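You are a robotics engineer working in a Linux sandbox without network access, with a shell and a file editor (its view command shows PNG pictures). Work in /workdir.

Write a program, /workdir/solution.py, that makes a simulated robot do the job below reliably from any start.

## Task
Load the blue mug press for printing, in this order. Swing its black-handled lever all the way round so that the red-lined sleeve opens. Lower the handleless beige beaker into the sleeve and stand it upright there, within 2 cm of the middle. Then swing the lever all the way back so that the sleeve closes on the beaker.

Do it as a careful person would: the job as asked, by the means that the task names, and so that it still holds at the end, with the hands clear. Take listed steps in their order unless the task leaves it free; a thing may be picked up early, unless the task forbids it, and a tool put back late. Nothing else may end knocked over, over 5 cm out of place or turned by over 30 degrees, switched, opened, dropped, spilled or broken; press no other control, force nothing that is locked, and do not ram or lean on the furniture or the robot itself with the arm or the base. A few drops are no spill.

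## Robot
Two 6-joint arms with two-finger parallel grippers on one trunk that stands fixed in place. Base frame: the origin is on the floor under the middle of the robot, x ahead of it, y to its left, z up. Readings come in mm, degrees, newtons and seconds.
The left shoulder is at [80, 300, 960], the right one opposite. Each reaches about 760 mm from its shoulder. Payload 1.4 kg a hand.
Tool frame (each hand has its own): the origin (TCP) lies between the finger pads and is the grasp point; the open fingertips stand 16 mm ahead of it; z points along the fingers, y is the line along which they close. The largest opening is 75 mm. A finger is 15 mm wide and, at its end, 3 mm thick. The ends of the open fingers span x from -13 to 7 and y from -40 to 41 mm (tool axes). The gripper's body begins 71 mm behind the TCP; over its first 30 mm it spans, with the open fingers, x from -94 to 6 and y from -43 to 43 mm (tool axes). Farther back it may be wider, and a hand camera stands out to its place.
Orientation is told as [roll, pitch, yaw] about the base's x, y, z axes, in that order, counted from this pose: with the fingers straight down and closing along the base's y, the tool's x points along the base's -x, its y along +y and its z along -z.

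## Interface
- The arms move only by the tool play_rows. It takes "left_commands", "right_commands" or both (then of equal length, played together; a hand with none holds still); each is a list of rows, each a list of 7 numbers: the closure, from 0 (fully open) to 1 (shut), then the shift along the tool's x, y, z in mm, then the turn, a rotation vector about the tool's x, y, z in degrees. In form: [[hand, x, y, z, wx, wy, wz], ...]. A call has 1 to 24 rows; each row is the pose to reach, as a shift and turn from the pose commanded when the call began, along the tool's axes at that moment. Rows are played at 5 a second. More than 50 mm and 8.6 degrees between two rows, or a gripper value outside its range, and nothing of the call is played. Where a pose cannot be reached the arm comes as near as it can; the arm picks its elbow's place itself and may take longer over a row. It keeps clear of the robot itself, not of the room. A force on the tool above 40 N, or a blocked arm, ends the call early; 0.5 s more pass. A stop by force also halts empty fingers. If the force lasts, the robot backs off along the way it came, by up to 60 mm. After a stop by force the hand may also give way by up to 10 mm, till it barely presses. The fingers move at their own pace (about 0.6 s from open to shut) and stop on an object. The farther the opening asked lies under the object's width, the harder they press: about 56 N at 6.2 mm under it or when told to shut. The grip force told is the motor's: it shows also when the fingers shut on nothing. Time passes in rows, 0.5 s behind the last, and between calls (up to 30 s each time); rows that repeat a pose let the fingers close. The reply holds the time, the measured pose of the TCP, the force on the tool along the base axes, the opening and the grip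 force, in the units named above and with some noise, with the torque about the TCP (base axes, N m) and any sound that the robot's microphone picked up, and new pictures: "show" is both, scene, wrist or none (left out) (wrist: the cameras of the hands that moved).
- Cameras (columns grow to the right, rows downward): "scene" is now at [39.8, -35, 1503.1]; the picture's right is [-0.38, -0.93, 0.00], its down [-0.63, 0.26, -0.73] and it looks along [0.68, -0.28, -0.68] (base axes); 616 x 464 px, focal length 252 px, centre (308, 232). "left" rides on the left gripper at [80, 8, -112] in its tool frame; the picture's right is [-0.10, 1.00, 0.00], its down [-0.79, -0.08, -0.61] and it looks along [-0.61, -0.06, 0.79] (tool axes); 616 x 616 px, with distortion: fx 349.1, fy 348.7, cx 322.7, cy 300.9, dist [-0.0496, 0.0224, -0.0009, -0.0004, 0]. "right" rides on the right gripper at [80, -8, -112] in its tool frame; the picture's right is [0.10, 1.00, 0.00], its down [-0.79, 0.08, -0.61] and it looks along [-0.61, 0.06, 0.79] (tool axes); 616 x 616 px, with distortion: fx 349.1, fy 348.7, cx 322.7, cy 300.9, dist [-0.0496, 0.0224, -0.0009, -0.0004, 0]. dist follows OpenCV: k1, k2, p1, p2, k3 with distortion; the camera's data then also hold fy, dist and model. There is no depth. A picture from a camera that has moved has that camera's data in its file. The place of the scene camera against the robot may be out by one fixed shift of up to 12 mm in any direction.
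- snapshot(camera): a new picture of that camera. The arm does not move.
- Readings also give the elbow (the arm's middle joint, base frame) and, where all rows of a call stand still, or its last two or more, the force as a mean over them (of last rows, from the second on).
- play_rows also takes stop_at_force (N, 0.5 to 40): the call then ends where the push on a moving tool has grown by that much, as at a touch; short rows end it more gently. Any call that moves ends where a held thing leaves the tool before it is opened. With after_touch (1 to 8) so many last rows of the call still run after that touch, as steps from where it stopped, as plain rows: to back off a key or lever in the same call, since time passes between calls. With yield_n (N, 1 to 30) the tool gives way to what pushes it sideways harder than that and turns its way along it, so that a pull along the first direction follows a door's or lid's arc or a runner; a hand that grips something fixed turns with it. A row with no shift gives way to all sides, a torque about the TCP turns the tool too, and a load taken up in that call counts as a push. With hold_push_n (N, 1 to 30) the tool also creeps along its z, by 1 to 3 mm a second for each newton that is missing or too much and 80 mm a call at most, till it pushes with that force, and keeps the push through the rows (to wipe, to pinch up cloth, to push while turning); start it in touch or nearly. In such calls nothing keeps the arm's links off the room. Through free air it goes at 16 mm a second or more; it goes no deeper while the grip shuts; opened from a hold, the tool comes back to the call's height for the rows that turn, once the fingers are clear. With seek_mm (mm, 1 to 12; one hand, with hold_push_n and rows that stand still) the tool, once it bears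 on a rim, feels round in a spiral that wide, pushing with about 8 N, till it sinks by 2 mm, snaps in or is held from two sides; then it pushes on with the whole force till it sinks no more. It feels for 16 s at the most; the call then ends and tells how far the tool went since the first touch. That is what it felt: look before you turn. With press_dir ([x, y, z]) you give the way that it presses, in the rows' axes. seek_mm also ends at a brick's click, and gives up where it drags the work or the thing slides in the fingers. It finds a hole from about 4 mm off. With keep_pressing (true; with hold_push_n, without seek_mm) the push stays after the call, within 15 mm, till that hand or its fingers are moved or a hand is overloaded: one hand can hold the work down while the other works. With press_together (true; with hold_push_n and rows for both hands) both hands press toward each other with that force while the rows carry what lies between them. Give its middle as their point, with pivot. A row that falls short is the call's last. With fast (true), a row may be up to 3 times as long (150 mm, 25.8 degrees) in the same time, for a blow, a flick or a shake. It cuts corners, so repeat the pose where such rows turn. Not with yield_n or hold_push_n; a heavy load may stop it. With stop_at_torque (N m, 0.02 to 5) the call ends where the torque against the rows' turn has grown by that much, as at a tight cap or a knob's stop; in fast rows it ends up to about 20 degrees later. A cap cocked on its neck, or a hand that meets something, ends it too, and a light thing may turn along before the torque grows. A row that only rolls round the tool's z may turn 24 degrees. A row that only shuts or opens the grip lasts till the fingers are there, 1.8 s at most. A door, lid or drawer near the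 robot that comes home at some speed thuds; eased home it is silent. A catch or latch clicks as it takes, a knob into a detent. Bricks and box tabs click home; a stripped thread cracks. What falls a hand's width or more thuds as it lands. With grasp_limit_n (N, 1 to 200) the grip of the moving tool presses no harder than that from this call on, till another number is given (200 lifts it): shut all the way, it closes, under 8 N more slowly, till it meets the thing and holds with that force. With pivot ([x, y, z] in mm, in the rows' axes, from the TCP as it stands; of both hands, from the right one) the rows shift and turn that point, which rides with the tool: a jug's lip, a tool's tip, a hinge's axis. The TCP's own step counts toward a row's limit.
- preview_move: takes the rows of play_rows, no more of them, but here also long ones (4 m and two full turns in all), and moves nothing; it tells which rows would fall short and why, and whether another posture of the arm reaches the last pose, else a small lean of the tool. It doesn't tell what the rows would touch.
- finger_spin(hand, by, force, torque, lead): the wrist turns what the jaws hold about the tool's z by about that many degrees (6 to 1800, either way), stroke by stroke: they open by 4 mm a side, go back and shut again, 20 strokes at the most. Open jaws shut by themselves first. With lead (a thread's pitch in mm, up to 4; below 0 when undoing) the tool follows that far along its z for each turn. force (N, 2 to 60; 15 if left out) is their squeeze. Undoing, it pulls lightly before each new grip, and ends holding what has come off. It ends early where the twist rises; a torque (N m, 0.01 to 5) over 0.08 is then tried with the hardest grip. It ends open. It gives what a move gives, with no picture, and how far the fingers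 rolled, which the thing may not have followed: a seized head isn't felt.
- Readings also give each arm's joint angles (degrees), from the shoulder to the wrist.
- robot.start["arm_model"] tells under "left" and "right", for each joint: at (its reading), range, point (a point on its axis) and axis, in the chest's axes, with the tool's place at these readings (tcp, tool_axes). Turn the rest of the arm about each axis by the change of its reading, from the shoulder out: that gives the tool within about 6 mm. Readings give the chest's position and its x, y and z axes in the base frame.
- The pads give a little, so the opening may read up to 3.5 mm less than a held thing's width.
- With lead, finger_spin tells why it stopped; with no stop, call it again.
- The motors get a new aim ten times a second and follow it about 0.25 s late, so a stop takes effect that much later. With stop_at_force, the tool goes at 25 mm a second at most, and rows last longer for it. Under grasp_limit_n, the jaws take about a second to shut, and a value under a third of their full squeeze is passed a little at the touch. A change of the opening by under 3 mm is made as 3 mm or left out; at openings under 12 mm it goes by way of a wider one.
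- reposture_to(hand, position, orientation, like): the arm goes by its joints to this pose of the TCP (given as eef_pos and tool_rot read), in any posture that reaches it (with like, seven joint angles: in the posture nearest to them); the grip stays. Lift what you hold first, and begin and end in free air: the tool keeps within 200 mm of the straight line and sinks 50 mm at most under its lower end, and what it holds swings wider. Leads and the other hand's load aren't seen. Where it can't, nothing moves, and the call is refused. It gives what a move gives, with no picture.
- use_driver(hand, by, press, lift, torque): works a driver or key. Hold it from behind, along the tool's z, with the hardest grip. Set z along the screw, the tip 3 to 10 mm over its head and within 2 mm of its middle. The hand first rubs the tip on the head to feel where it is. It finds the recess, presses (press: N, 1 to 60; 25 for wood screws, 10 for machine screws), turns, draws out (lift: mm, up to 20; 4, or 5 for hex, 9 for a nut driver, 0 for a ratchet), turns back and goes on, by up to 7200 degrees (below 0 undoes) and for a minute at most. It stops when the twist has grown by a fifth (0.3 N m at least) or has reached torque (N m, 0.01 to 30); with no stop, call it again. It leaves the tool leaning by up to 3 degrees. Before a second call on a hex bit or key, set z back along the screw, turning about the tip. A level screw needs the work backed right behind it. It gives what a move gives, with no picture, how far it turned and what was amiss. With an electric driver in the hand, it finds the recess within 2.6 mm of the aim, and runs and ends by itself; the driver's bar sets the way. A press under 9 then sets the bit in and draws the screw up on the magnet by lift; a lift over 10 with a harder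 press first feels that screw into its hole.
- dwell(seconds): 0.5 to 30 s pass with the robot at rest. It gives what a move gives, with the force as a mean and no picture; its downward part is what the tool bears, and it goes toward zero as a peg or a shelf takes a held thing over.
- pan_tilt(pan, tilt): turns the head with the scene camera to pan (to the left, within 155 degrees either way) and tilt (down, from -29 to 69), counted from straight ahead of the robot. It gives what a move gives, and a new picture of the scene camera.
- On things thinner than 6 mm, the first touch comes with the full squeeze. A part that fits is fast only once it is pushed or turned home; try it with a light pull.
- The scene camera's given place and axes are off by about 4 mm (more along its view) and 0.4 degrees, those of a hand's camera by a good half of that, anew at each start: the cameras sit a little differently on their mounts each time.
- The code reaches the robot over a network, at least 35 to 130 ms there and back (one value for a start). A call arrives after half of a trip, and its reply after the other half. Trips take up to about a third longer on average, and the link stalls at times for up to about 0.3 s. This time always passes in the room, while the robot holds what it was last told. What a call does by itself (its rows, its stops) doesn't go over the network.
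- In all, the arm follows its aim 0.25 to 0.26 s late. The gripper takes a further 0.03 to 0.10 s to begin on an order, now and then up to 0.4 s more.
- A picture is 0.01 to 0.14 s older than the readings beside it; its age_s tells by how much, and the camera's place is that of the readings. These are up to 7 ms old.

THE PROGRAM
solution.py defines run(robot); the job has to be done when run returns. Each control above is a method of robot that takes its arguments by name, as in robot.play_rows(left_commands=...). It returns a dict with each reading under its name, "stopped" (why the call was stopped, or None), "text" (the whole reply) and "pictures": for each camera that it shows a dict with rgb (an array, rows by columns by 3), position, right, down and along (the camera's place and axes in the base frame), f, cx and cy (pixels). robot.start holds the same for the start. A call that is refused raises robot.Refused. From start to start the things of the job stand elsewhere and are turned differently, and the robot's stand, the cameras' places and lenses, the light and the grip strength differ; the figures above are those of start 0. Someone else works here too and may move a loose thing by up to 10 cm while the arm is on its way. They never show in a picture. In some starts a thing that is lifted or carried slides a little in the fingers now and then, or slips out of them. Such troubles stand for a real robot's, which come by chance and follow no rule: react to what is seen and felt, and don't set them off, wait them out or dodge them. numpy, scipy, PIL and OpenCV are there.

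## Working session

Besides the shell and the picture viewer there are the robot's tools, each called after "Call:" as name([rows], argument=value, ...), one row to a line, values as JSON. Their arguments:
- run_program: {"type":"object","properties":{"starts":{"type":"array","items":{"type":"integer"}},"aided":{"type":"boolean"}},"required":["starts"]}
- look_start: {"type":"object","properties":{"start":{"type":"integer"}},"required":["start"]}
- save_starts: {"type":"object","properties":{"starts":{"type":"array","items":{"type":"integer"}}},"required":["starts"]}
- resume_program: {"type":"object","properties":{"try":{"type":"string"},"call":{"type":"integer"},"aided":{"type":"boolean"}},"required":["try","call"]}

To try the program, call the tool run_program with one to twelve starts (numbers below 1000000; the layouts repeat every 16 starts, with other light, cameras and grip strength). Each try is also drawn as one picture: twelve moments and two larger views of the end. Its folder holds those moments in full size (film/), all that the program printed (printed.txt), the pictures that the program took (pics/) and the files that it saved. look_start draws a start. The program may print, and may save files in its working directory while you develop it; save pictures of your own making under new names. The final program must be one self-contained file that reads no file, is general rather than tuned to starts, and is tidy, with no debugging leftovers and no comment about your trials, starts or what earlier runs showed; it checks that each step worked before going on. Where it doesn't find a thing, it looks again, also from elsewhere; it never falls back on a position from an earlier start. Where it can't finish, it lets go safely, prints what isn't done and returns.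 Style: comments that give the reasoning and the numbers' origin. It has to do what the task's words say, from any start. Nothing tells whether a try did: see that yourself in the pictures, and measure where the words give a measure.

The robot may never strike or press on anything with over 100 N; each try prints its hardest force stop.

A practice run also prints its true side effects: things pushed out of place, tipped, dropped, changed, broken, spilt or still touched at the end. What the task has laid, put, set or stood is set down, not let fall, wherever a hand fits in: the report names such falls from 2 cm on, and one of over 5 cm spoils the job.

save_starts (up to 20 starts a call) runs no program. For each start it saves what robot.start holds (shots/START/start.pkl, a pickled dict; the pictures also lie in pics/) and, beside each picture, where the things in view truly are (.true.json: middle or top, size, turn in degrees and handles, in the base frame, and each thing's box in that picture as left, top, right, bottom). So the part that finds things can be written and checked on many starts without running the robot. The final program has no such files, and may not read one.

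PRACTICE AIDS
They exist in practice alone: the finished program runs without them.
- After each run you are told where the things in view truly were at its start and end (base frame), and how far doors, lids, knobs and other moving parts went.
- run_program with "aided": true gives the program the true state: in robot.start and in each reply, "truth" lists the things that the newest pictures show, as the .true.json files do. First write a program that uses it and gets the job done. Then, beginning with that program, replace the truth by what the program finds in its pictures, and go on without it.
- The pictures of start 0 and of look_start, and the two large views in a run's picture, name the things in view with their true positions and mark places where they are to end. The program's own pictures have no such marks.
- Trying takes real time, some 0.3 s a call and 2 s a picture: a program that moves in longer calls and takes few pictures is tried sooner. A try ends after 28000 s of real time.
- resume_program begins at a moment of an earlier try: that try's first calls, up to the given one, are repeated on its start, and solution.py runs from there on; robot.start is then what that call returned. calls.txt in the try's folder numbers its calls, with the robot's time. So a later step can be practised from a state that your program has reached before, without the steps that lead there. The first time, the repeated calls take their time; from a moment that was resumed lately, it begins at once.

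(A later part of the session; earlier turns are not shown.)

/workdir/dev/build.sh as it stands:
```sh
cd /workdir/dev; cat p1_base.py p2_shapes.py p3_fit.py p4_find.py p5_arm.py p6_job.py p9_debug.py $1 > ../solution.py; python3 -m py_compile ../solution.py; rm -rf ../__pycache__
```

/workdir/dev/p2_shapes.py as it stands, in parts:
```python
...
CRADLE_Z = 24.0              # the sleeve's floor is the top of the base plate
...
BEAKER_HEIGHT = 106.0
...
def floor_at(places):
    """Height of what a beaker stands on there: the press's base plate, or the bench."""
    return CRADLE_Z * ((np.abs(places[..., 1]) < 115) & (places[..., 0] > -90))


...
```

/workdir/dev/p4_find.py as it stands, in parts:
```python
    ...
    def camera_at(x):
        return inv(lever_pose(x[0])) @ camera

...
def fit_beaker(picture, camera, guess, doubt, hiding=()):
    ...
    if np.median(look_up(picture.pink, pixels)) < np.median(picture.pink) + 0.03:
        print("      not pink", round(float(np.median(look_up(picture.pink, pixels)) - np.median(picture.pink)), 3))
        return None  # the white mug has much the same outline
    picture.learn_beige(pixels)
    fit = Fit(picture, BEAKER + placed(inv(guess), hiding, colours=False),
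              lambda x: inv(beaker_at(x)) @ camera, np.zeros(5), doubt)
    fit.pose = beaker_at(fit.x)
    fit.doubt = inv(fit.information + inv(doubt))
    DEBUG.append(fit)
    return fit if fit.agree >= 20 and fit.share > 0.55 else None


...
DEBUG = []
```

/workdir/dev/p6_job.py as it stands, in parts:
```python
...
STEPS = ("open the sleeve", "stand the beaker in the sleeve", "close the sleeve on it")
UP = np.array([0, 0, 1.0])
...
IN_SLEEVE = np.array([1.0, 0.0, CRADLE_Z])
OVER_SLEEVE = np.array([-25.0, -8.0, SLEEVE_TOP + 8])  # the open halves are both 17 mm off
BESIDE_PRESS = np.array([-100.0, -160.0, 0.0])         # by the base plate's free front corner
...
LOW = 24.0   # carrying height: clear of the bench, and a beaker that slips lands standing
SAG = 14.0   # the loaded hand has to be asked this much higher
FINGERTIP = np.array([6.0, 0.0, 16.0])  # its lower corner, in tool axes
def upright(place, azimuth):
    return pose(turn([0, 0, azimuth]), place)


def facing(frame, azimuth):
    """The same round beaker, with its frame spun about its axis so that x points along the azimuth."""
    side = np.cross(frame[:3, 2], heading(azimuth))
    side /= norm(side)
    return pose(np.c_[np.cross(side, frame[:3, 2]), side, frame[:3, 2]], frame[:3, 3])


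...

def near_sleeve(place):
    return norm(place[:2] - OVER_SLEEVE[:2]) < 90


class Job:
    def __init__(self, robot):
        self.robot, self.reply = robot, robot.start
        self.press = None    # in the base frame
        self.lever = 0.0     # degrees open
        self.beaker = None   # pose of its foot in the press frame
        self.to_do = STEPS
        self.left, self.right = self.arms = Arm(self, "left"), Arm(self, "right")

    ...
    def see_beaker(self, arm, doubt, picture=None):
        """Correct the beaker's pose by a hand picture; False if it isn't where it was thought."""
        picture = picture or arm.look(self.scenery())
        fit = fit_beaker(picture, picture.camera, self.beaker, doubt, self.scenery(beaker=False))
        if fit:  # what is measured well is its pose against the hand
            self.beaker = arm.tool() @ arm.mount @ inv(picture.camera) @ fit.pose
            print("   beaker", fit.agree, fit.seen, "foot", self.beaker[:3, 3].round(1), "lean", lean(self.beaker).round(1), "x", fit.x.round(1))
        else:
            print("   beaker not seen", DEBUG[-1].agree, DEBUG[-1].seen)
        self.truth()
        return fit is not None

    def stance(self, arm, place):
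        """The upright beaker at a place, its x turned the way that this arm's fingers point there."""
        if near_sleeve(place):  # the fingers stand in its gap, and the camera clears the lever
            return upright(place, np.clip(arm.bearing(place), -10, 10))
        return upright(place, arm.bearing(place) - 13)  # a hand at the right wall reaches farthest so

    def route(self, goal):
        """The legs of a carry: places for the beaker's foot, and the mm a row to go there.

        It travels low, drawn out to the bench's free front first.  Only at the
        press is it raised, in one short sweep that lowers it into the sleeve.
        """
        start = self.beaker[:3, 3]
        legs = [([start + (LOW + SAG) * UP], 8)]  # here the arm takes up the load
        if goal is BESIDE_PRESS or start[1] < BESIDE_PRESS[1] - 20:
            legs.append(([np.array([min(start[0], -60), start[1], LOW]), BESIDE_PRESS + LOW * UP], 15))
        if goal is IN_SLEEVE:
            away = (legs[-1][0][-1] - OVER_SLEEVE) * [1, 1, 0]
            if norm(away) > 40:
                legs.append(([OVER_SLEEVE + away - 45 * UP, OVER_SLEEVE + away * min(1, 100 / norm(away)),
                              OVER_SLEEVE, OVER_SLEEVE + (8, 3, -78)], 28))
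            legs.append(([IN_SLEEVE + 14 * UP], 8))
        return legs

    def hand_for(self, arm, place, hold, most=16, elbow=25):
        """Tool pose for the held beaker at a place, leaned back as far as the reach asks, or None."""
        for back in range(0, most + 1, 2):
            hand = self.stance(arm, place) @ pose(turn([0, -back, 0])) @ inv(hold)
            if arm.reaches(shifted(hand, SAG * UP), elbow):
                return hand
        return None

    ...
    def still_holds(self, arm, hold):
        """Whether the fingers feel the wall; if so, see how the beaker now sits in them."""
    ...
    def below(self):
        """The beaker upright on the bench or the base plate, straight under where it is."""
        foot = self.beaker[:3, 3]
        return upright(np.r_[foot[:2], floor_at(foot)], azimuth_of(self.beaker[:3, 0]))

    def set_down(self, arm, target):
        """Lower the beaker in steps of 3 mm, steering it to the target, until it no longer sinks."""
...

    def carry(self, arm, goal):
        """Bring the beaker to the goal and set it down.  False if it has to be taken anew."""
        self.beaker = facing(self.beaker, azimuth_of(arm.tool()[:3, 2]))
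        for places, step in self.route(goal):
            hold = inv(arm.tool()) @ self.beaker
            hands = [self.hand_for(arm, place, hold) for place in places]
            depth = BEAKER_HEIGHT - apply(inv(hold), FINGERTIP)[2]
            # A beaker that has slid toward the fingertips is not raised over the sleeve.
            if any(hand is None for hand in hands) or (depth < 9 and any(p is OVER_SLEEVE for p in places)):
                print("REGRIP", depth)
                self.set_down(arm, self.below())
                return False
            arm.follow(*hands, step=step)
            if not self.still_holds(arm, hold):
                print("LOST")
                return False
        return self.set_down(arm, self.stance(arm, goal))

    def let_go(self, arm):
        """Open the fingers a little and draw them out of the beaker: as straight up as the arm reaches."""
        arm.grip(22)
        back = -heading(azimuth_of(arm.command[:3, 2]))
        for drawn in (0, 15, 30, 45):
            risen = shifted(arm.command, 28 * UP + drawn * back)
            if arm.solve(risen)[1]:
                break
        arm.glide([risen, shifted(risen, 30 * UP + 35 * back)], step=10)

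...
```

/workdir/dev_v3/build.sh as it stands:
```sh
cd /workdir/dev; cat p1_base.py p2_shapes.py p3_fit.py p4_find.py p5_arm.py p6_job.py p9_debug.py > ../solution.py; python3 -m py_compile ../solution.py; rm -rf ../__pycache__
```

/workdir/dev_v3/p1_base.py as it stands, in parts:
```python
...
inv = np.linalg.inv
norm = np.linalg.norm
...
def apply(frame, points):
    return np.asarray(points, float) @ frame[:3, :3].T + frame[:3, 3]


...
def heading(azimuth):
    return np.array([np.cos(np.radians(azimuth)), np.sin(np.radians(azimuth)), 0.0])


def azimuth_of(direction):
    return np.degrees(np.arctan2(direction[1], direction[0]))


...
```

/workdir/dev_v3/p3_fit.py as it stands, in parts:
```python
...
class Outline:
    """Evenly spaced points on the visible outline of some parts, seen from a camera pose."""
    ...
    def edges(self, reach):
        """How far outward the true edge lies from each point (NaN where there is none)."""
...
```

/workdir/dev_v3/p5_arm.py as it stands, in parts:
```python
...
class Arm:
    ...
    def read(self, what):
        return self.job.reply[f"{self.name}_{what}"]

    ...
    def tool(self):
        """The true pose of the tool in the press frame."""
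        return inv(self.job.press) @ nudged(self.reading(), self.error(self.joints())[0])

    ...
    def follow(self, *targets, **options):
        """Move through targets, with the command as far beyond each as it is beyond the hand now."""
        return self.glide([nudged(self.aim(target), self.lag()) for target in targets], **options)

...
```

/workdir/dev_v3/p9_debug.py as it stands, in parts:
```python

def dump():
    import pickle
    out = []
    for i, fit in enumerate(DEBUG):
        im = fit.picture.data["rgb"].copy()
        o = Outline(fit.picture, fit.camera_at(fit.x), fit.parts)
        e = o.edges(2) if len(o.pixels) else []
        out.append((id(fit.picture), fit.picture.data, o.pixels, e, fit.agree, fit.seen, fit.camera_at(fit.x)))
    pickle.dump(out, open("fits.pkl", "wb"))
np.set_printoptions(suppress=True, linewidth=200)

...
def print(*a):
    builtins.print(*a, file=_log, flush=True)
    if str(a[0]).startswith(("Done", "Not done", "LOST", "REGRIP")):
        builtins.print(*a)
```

```bash
cd /workdir; python3 dev/sumry.py 20 | cut -c1-60,150-420; grep -n "width\|PLAN\|LOST\|heights\|hold \|beaker at\|not seen\|REGRIP" runs/020_start205/log.txt | cut -c1-150; ls runs/020_start200 2>&1 | head
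```

```text
start200 ['r50'] maxnew [9.  9.2 6.4] miss ['[-0.2  0.1 -0.1] drift 1.1 w ['2.9', '3.1'] {'not pink': 5} lev ['0.0', '0.2', '58.2']    right t 124.0 n 18 at [-134.2  -32.9  [605. -47. 958.   0.]
start201 ['r56'] maxnew [2.7 2.5 2.3] miss ['[-0.1 -0.2 -0.1] drift 0.3 w ['2.9', '3.1'] {'not pink': 4} lev ['-0.0', '-0.2', '57.8', '57.9', '59.6', '0.1']       TRUE bisque beaker [605.0, 2.0, 95 [605.   2. 959.   1.]
start202 ['r56'] maxnew [4.5 6.4 3.4] miss ['[ 0.1  0.5 -0.1] drift 0.3 w ['2.8', '3.1'] {'not pink': 6} lev ['0.0', '-0.0', '58.1', '58.1', '59.9']    left t 142.5 n 7 at [-138.   -30.4  1 [603.   2. 958.   0.]
start203 ['l62'] maxnew [3.2 2.3 3.7] miss ['[ 0.2 -0.7 -0.2] drift 0.5 w ['2.6', '2.9'] {'not pink': 4} lev ['-0.0', '-0.1', '58.2', '58.2', '58.3', '0.0']       TRUE bisque beaker [656.0, 151.0,  [656. 151. 958.   1.]
start204 ['l60'] maxnew [5.4 4.2 1.8] miss ['[-0.2 -0.6 -0.1] drift 0.5 w ['5.9', '10.8'] {'not pink': 4} lev ['0.8', '0.2', '58.3', '58.2', '58.5']    left t 126.8 n 9 at [-124.2   95.4  1 [656. 149. 958.   1.]
start205 ['r58', 'r54', 'r54'] maxnew [5.2 4.6 5.5] miss ['[ -0.3 -2.6]', '[-0.2 -0.1 -0.1 -0.5 -0.1 -1.2]', '[ 0.2  0.4 -0.1  0.3  0.5 -1. ]', '[ 0.2 -0.2 -0.2  0.3  0.4  0.9]'] hold [ 1.8 -0.6 -0.6  0.8 -1.   1.3] drift 9.3 w ['2.5', '3.1'] {'LOST': 2, 'not pink': 28} lev ['0.0', '0.0', '57.9']       TRUE bisque beaker [528.0, 
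start206 ['l58'] maxnew [1.4 2.3 3. ] miss ['[-0.1 -0.5 -0.2] drift 0.4 w ['2.4', '2.9'] {'not pink': 4} lev ['-0.0', '0.1', '58.2']    heights [39.4 39.  39.6 36.  28.9 26. [651. 148. 972.   1.]
start207 ['r50'] maxnew [7.4 3.7 4.4] miss ['[-0.1  0.4  0.1hold [ 1.5  1.  -0.9  1.5  3.6  1.4] drift 0.4 w ['8.3', '3.2'] {'not pink': 6} lev ['0.2', '-0.3', '58.2', '58.2', '58.3', '-0.1']       TRUE bisque beaker [605.0, -47.0,  [605. -47. 958.   1.]
start208 ['r56'] maxnew [4.3 5.4 5.6] miss ['[ 0.  -0.2  0.1 1.7  0.1 -0.6  0.2  1.4  1.7] drift 0.3 w ['8.4', '3.2'] {'not pink': 4} lev ['0.1', '0.1', '57.9', '57.9', '59.7', '0.2']       TRUE bisque beaker [605.0, 2.0, 95 [605.   2. 958.   0.]
start209 ['r50', 'r48'] maxnew [4.9 3.8 5.7] miss ['[ 0.1  00.6]', '[-0.1  0.6  0.1  0.6  0.5 -3. ]', '[ 0.1  0.3  0.1  0.9 -0.3 -0.9]'] hold [ 1.8  1.2 -0.6  4.8 -0.3 -0.1] drift  w ['8.0', '2.9'] {'LOST': 1, 'not pink': 8} lev ['-0.2', '0.3', '58.0']    pinch miss [ 0.1  0.3  0.1  0.9 -0.3  [ 536. -317.  933.    0.]
start210 ['r60'] maxnew [3.7 5.2 4.4] miss ['[ 0.3 -0.  -0. ] drift 0.4 w ['2.9', '2.9'] {'not pink': 6} lev ['-0.0', '-0.0', '59.4', '59.3', '59.8', '0.3']       TRUE bisque beaker [605.0, 52.0, 9 [605.  52. 958.   0.]
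start211 ['r58'] maxnew [1.2 3.2 2.6] miss ['[ 0.1 -0.5  0. ] drift 0.5 w ['3.0', '3.0'] {'not pink': 6} lev ['0.2', '0.1', '58.2', '58.3', '60.0', '0.4']       TRUE bisque beaker [605.0, 3.0, 95 [605.   3. 958.   0.]
49:beaker at [-114.1 -254.     0.4]
50:PLAN right [ 1.  0. 24.] 58
72:   width 2.5
87:   width 2.9
89:LOST
98:beaker at [-113.9 -288.3    0.2]
99:PLAN right [ 1.  0. 24.] 54
120:   width 2.9
135:   width 3.1
141:   hold [ 1.8 -0.6 -0.6  0.8 -1.   1.3]
147:   hold [ 1.7  1.  -0.7 -1.9 -1.4 10.6]
148:REGRIP 8.83657690170358
158:   heights [11.   8.2  6.9  4.   3.1  3.6  0.9  0.8  0.6  0.4]
166:beaker at [ -83.6 -163.5   -0.9]
167:PLAN right [ 1.  0. 24.] 54
187:   width 2.9
202:   width 3.1
208:   hold [ 1.8 -0.6 -0.2  0.9 -1.   0.1]
210:LOST
log.txt
pics
printed.txt
solution.py
```

View /workdir/runs/020_start205/film.png

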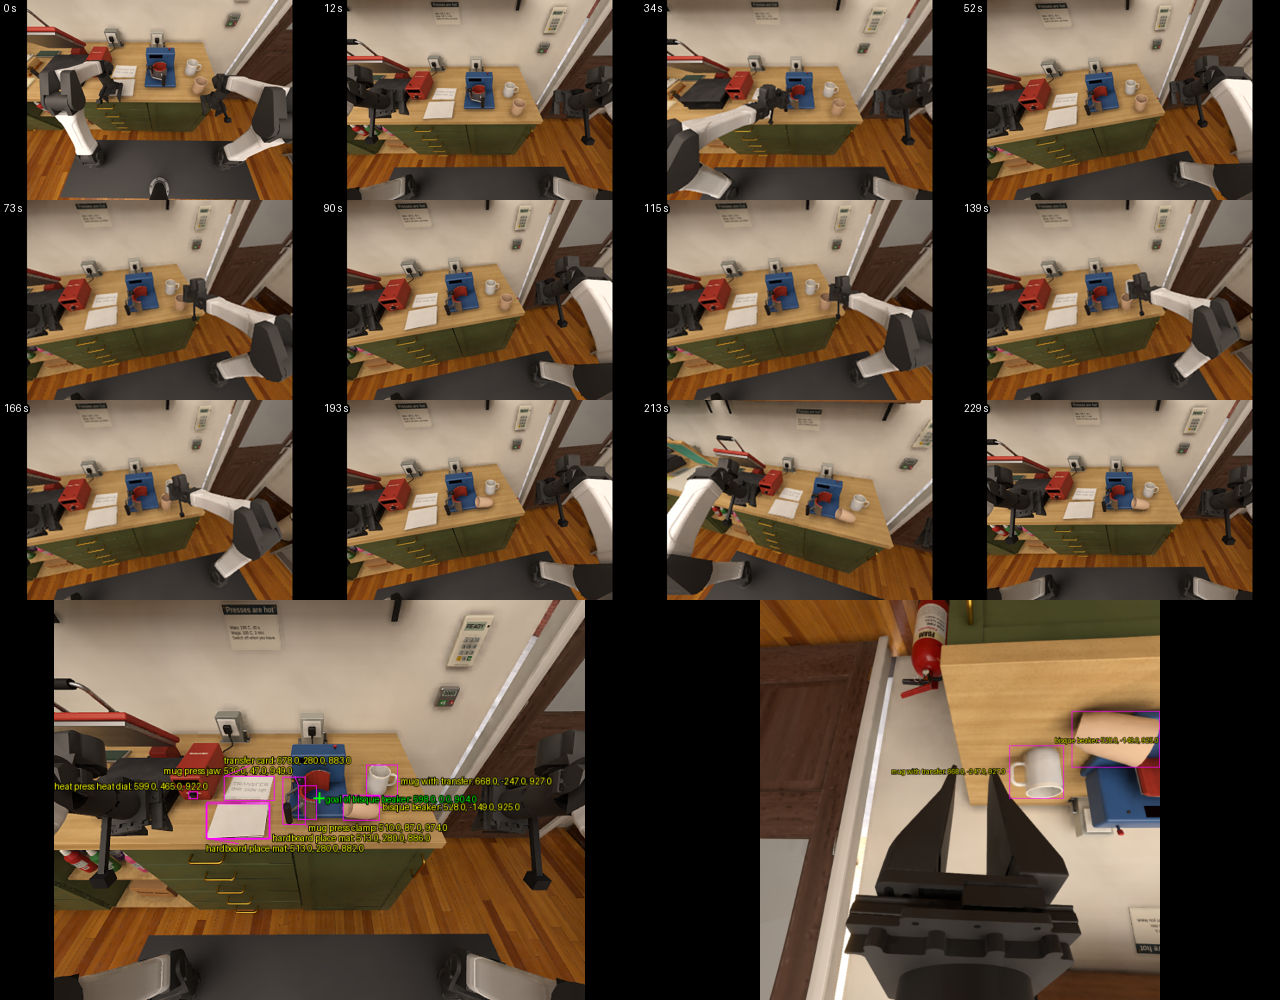

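```bash
cd /workdir; free -m; cat /sys/fs/cgroup/memory.max /sys/fs/cgroup/memory.events 2>/dev/null; sed -n '86,90p;136,149p;200,214p' runs/020_start205/log.txt | cut -c1-420; echo; grep -n -B3 LOST runs/020_start209/log.txt | cut -c1-420;  grep -n -B3 LOST runs/019_start107/log.txt | cut -c1-420 | head -5
```

```text
               total        used        free      shared  buff/cache   available
Mem:            3984         332        3399          13         476        3652
Swap:              0           0           0
   right t 78.5 n 4 at [-114.8 -282.4  109.8] lag [-0.1  0.4  0.1 -2.2 -0.2 -1.5] q [  7.5  -5.  125.5  -0.8 104.    8.2] dq [-0.  -0.3  0.3  0.3 -0.1 -0.1] F [-2.6, 0.6, 0.7] [0.01, 0.06, 0.0] w 2.9 54.9  
   width 2.9
   right t 80.6 n 9 at [-111.7 -281.4  142.6] lag [-0.1  1.1  0.1 -1.3  0.1 -7.1] q [  7.6  -4.9 116.4  10.2 104.2   8.1] dq [ 0.   0.5  0.5  0.1 -0.1 -0. ] F [-0.1, -0.1, -2.1] [0.0, 0.01, 0.01] w 0.0 42.3 stopped in row 9 (right hand): the held thing left the tool; the commanded pose is now the measured one 
LOST
   right t 82.1 n 4 at [-112.  -281.7  142.2] lag [ 0.1  0.1 -0.  -0.2 -0.3 -0.4] q [  7.6  -4.9 116.4  10.2 104.2   8.2] dq [-0.1  0.   0.   0.1 -0.1  0. ] F [-0.7, -0.8, 0.2] [-0.01, 0.0, -0.02] w 22.1 0.0  
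   right t 118.1 n 9 at [-122.5 -322.8  132.5] lag [ -0.3   2.6   0.1  -7.3  -1.1 -14.8] q [  1.6  -3.8 113.8  17.4 103.1   8.2] dq [-0.1  0.3  1.4  0.8 -0.1 -0.3] F [-1.5, -0.7, -4.1] [-0.05, -0.05, -0.01] w 3.1 55.0  
   look right 23/32 err [ 1.2  2.   2.2 13.3  1.7 -7.1] new [ 0.   0.  -0.1  0.1 -0.3  0.6] sd [0.6 0.7 0.5 3.  2.6 4.5] 
   beaker 125 133 foot [-123.5 -292.3   29. ] lean 3.8 x [-1.3  0.6  0.9  1.8 -0.2]
      TRUE mug press clamp [510.0, 87.0, 974.0] None -0.0
      TRUE bisque beaker [478.0, -290.0, 956.0] 5 None
   hold [ 1.8 -0.6 -0.6  0.8 -1.   1.3]
   right t 123.3 n 14 at [ -95.6 -196.6  127.3] lag [ -0.9   2.4  -0.2  -7.1  -4.  -13.8] q [ 17.5   3.2 109.9  10.9 102.8   9.4] dq [-0.2  0.1  1.2  1.2  0.1 -0.1] F [-3.1, -1.7, -3.6] [-0.02, -0.07, 0.01] w 2.5 55.3  
   look right 46/46 err [  0.    2.2   2.3  12.3  -1.8 -12.9] new [-0.3  0.  -0.1  0.4 -2.1 -4.4] sd [0.7 0.7 0.5 2.8 2.6 4.6] 
   beaker 119 124 foot [ -93.1 -165.5   11. ] lean 1.9 x [ -0.   -1.6   3.2  -1.3 -14.2]
      TRUE mug press clamp [510.0, 87.0, 974.0] None -0.0
      TRUE bisque beaker [504.0, -164.0, 944.0] 1 None
   hold [ 1.7  1.  -0.7 -1.9 -1.4 10.6]
REGRIP 8.83657690170358
   right t 126.0 n 2 at [ -93.4 -198.5  120.2] lag [ -1.3   2.3  -0.2  -7.   -3.3 -13.6] q [ 17.3   4.  109.2  11.5 102.7   9.5] dq [ 0.1  0.2  1.2  1.1  0.6 -0.3] F [-4.1, -0.9, -3.6] [-0.08, -0.07, -0.02] w 2.5 55.9  
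   pinch miss [ 0.2 -0.2 -0.2  0.3  0.4  0.9]
   right t 175.4 n 4 at [ -83.8 -195.4  104.2] lag [ 0.1 -0.3  0.2 -1.   0.5  1.2] q [ 17.4   6.2 111.9   5.1 103.1   9.1] dq [ 0.  -0.4  0.4 -0.4 -0.2 -0.1] F [-1.0, -0.3, 0.8] [-0.02, 0.05, -0.02] w 3.1 55.0  
   width 3.1
   right t 178.1 n 9 at [ -88.5 -198.3  123.5] lag [ -0.8   2.7   0.2  -6.3  -1.6 -16.8] q [ 17.6   6.5 104.5  16.2 103.5   9.2] dq [-0.   0.6  1.2  0.9 -0.2 -0.1] F [-1.9, -0.3, -3.7] [-0.04, -0.12, 0.03] w 3.1 55.6  
   look right 50/52 err [  0.2   2.5   2.5  11.5  -1.7 -12.4] new [-0.   0.1  0.1 -0.4  0.7 -0.3] sd [0.4 0.5 0.3 1.5 1.7 2. ] 
   beaker 115 133 foot [ -97.7 -168.2   21.1] lean 3.8 x [-1.3 -0.2  0.6  1.3 -1.3]
      TRUE mug press clamp [510.0, 87.0, 974.0] None -0.0
      TRUE bisque beaker [505.0, -164.0, 953.0] 5 None
   hold [ 1.8 -0.6 -0.2  0.9 -1.   0.1]
   right t 181.6 n 16 at [ -57.9 -152.3  225. ] lag [  -0.2   -0.2   -2.4  -55.7 -117.    65.2] q [ 21.2  12.3  78.5  29.9 102.7   9.9] dq [ -9.9 -23.4  18.7   3.4  -6.3  -4.3] F [0.3, -0.1, 0.3] [0.01, 0.01, 0.02] w 0.0 42.5 stopped in row 5 (right hand): the held thing left the tool; the commanded pose is now the measured one 
LOST
   right t 183.6 n 4 at [ -58.1 -151.5  226.4] lag [ 0.   0.   0.   0.1 -0.2  0. ] q [ 21.2  12.3  78.5  29.9 102.7   9.9] dq [-0.  0. -0. -0. -0. -0.] F [-0.1, -1.0, -0.2] [0.04, -0.01, 0.02] w 22.1 0.1  
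   right t 186.9 n 12 at [ -89.2 -154.6  276.9] lag [-0.3  0.6  0.2  3.4  1.  -7.9] q [ 22.6   9.9  68.9  42.8 103.7  10.4] dq [-0.1  0.6  0.8 -0.8 -0.2 -0.2] F [0.3, -0.1, -1.5] [0.03, -0.05, 0.03] w 22.1 0.1  
   right t 191.2 n 17 at [-277.  -373.   217.1] lag [-0.1  0.   0.1  1.1  0.3  0.2] q [-16.3 -17.2  95.   67.3  86.4  -5.3] dq [ 0.2  0.2 -0.2 -0.   0.1 -0. ] F [0.8, 0.0, -0.2] [0.01, -0.03, -0.01] w 22.1 0.2  
      TRUE mug press clamp [510.0, 87.0, 974.0] None 0.0

104-      TRUE bisque beaker [532.0, -297.0, 950.0] 3 None
105-   hold [ 1.8  1.2 -0.6  4.8 -0.3 -0.1]
106-   right t 97.3 n 11 at [ -72.1 -230.3  141.1] lag [  0.3   0.8  -4.7  16.4 -37.1  -3.5] q [  4.6   7.1 101.5  21.4  99.7   9.1] dq [-5.1  3.5 -3.5  0.8 -0.6 -0. ] F [0.7, 0.0, 0.3] [0.03, 0.01, -0.01] w 0.0 45.2 stopped in row 5 (right hand): the held thing left the tool; the commanded pose is now the measured one 
107:LOST
217-      TRUE bisque beaker [541.0, -16.0, 953.0] 4 None
218-   hold [ 2.   0.1  0.  -1.6  0.5  1.4]
219-   left t 163.8 n 17 at [ -97.4 -148.6  225.1] lag [  -0.4    0.2  -29.9  -75.7 -107.3   64.9] q [ 29.7  34.9  49.9  39.   83.1 -11.6] dq [  8.2  -4.4  -7.8  11.7 -18.3 -11.7] F [-0.6, 0.7, 0.2] [-0.01, 0.0, 0.02] w 0.0 40.3 stopped in row 5 (left hand): the held thing left the tool; the commanded pose is now the measured one 
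220:LOST
--
```

```bash
cd /workdir; for d in runs/01[5-9]_* runs/020_*; do [ -f $d/log.txt ] || continue; python3 - $d <<'EOF'
import sys,re
d=sys.argv[1]; L=open(d+'/log.txt').read().split('\n'); out=[]; ev=False; prev=None
for l in L:
    if l.startswith('PLAN'): out.append('|'); prev=1.0
    if ' hold ' in l:
        z=float(re.findall(r'-?\d+\.?\d*',l)[5]); 
        if abs(z-prev)>3: out.append(f'slide{z-prev:.0f}'); ev=True
        else: out.append('.')
        prev=z
    if l.startswith('LOST forced'): out.append('F')
    elif 'left the tool' in l:
        z=float(re.findall(r'-?\d+\.?\d*',l.split(' at ')[1])[2]); out.append(f'SLIP(hand z {z:.0f})'); ev=True
if ev: print(d[5:],' '.join(out))
EOF
done; ls -d runs/01[5-9]_* runs/020_* | wc -l
```

```text
017_start12 | . . slide5 .
017_start18 | . . slide4 .
017_start37 | | . slide5 . .
017_start75 | . SLIP(hand z 137) | . SLIP(hand z 177)
018_start12 | SLIP(hand z 134) | . . . slide6 .
018_start18 | . . slide5 . .
018_start37 | . . slide6 . .
018_start58 | . slide6 . . .
019_start102 | . slide4 F
019_start107 | slide-3 . . | slide11 | . SLIP(hand z 225) | . . F | . . .
019_start109 | . slide6 F
020_start205 | SLIP(hand z 143) | . slide9 | . SLIP(hand z 225)
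020_start209 | . SLIP(hand z 141) |
38
```

```bash
cd /workdir/dev; python3 - <<'EOF'
s=open('p6_job.py').read()
a=s.index('    def route(self, goal):'); b=s.index('    def hand_for(')
s=s[:a]+'''    def route(self, goal):
        """The legs of a carry, one by one: places for the beaker's foot, and the mm a row to go there.

        It travels low, drawn out to the bench's free front first.  Only at the
        press is it raised, in one short sweep over the sleeve and down into it.
        A beaker that has already moved in the fingers isn't trusted to that
        height: it comes in through the sleeve's open side and is lowered there.
        """
        place = self.beaker[:3, 3]
        yield [place + (LOW + SAG) * UP], 8  # here the arm takes up the load
        if goal is BESIDE_PRESS or place[1] < BESIDE_PRESS[1] - 20:
            yield [np.array([min(place[0], -60), place[1], LOW]), at_height(BESIDE_PRESS, LOW)], 15
            place = BESIDE_PRESS
        if goal is IN_SLEEVE:
            away = (place - OVER_SLEEVE) * [1, 1, 0]
            # Seen from there, the gap between the open halves lies from 225 to 265 degrees.
            gate = OVER_SLEEVE + min(100, norm(away)) * heading(np.clip(azimuth_of(away) % 360, 225, 265))
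            if norm(away) > 40 and self.slippery:
                yield [at_height(point, CRADLE_Z + LOW + 4) for point in (place, gate, OVER_SLEEVE)], 20
            elif norm(away) > 40:
                yield [at_height(place, 75), gate, OVER_SLEEVE, OVER_SLEEVE + (8, 3, -78)], 28
            yield [IN_SLEEVE + 14 * UP], 8

'''+s[b:]
s=s.replace('''def near_sleeve(place):''','''def pinch_depth(hold):
    """How far under the rim the fingertips are; hold is the beaker's pose in tool axes."""
    return BEAKER_HEIGHT - apply(inv(hold), FINGERTIP)[2]


def at_height(place, height):
    return np.r_[place[:2], height]


def near_sleeve(place):''')
s=s.replace('''        self.to_do = STEPS
        self.left''','''        self.slippery = False
        self.to_do = STEPS
        self.left''')
s=s.replace('''        return upright(np.r_[foot[:2], floor_at(foot)], azimuth_of(self.beaker[:3, 0]))''','''        return upright(at_height(foot, floor_at(foot)), azimuth_of(self.beaker[:3, 0]))''')
a=s.index('    def carry(self, arm, goal):'); b=s.index('    def let_go(')
s=s[:a]+'''    def carry(self, arm, goal):
        """Bring the beaker to the goal and set it down.  False if it has to be taken anew."""
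        self.beaker = facing(self.beaker, azimuth_of(arm.tool()[:3, 2]))
        for places, step in self.route(goal):
            hold = inv(arm.tool()) @ self.beaker
            hands = [self.hand_for(arm, place, hold) for place in places]
            # What has slid toward the fingertips is taken afresh before it goes over the press.
            entering = near_sleeve(places[-1]) and not near_sleeve(self.beaker[:3, 3])
            if any(hand is None for hand in hands) or (entering and pinch_depth(hold) < 9):
                print("REGRIP", pinch_depth(hold))
                self.set_down(arm, self.below())
                return False
            arm.follow(*hands, step=step)
            held = self.still_holds(arm, hold)
            # The pictures give the pinch's depth to about 1 mm.
            self.slippery |= not held or pinch_depth(hold) - pinch_depth(inv(arm.tool()) @ self.beaker) > 3.5
            print("   slippery", self.slippery)
            if not held:
                print("LOST")
                return False
        return self.set_down(arm, self.stance(arm, goal))

'''+s[b:]
open('p6_job.py','w').write(s)

# lighter debug store
for f in ('p4_find.py','p5_arm.py'):
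    s=open(f).read(); s=s.replace('DEBUG.append(fit)','keep(fit)'); open(f,'w').write(s)
s=open('p6_job.py').read(); s=s.replace('DEBUG[-1].agree, DEBUG[-1].seen','DEBUG[-1][4:6]'); open('p6_job.py','w').write(s)
s=open('p9_debug.py').read()
a=s.index('def dump'); b=s.index('np.set_printoptions')
s=s[:a]+'''def keep(fit):
    o = Outline(fit.picture, fit.camera_at(fit.x), fit.parts)
    e = o.edges(2) if len(o.pixels) else []
    DEBUG.append((id(fit.picture.data), fit.picture.data, o.pixels, e, fit.agree, fit.seen, fit.camera_at(fit.x)))

def dump():
    import pickle
    pickle.dump(DEBUG, open("fits.pkl", "wb"))
'''+s[b:]
open('p9_debug.py','w').write(s)
open('p8_slippery.py','w').write('''
_init = Job.__init__
def _slippery(self, robot):
    _init(self, robot)
    self.slippery = True
Job.__init__ = _slippery
''')
EOF
sh build.sh p8_slippery.py; df -h /workdir | tail -1; du -sh ../runs
```

```text
/dev/vda        252G  3.8G   78G   5% /
2.4G	../runs
```

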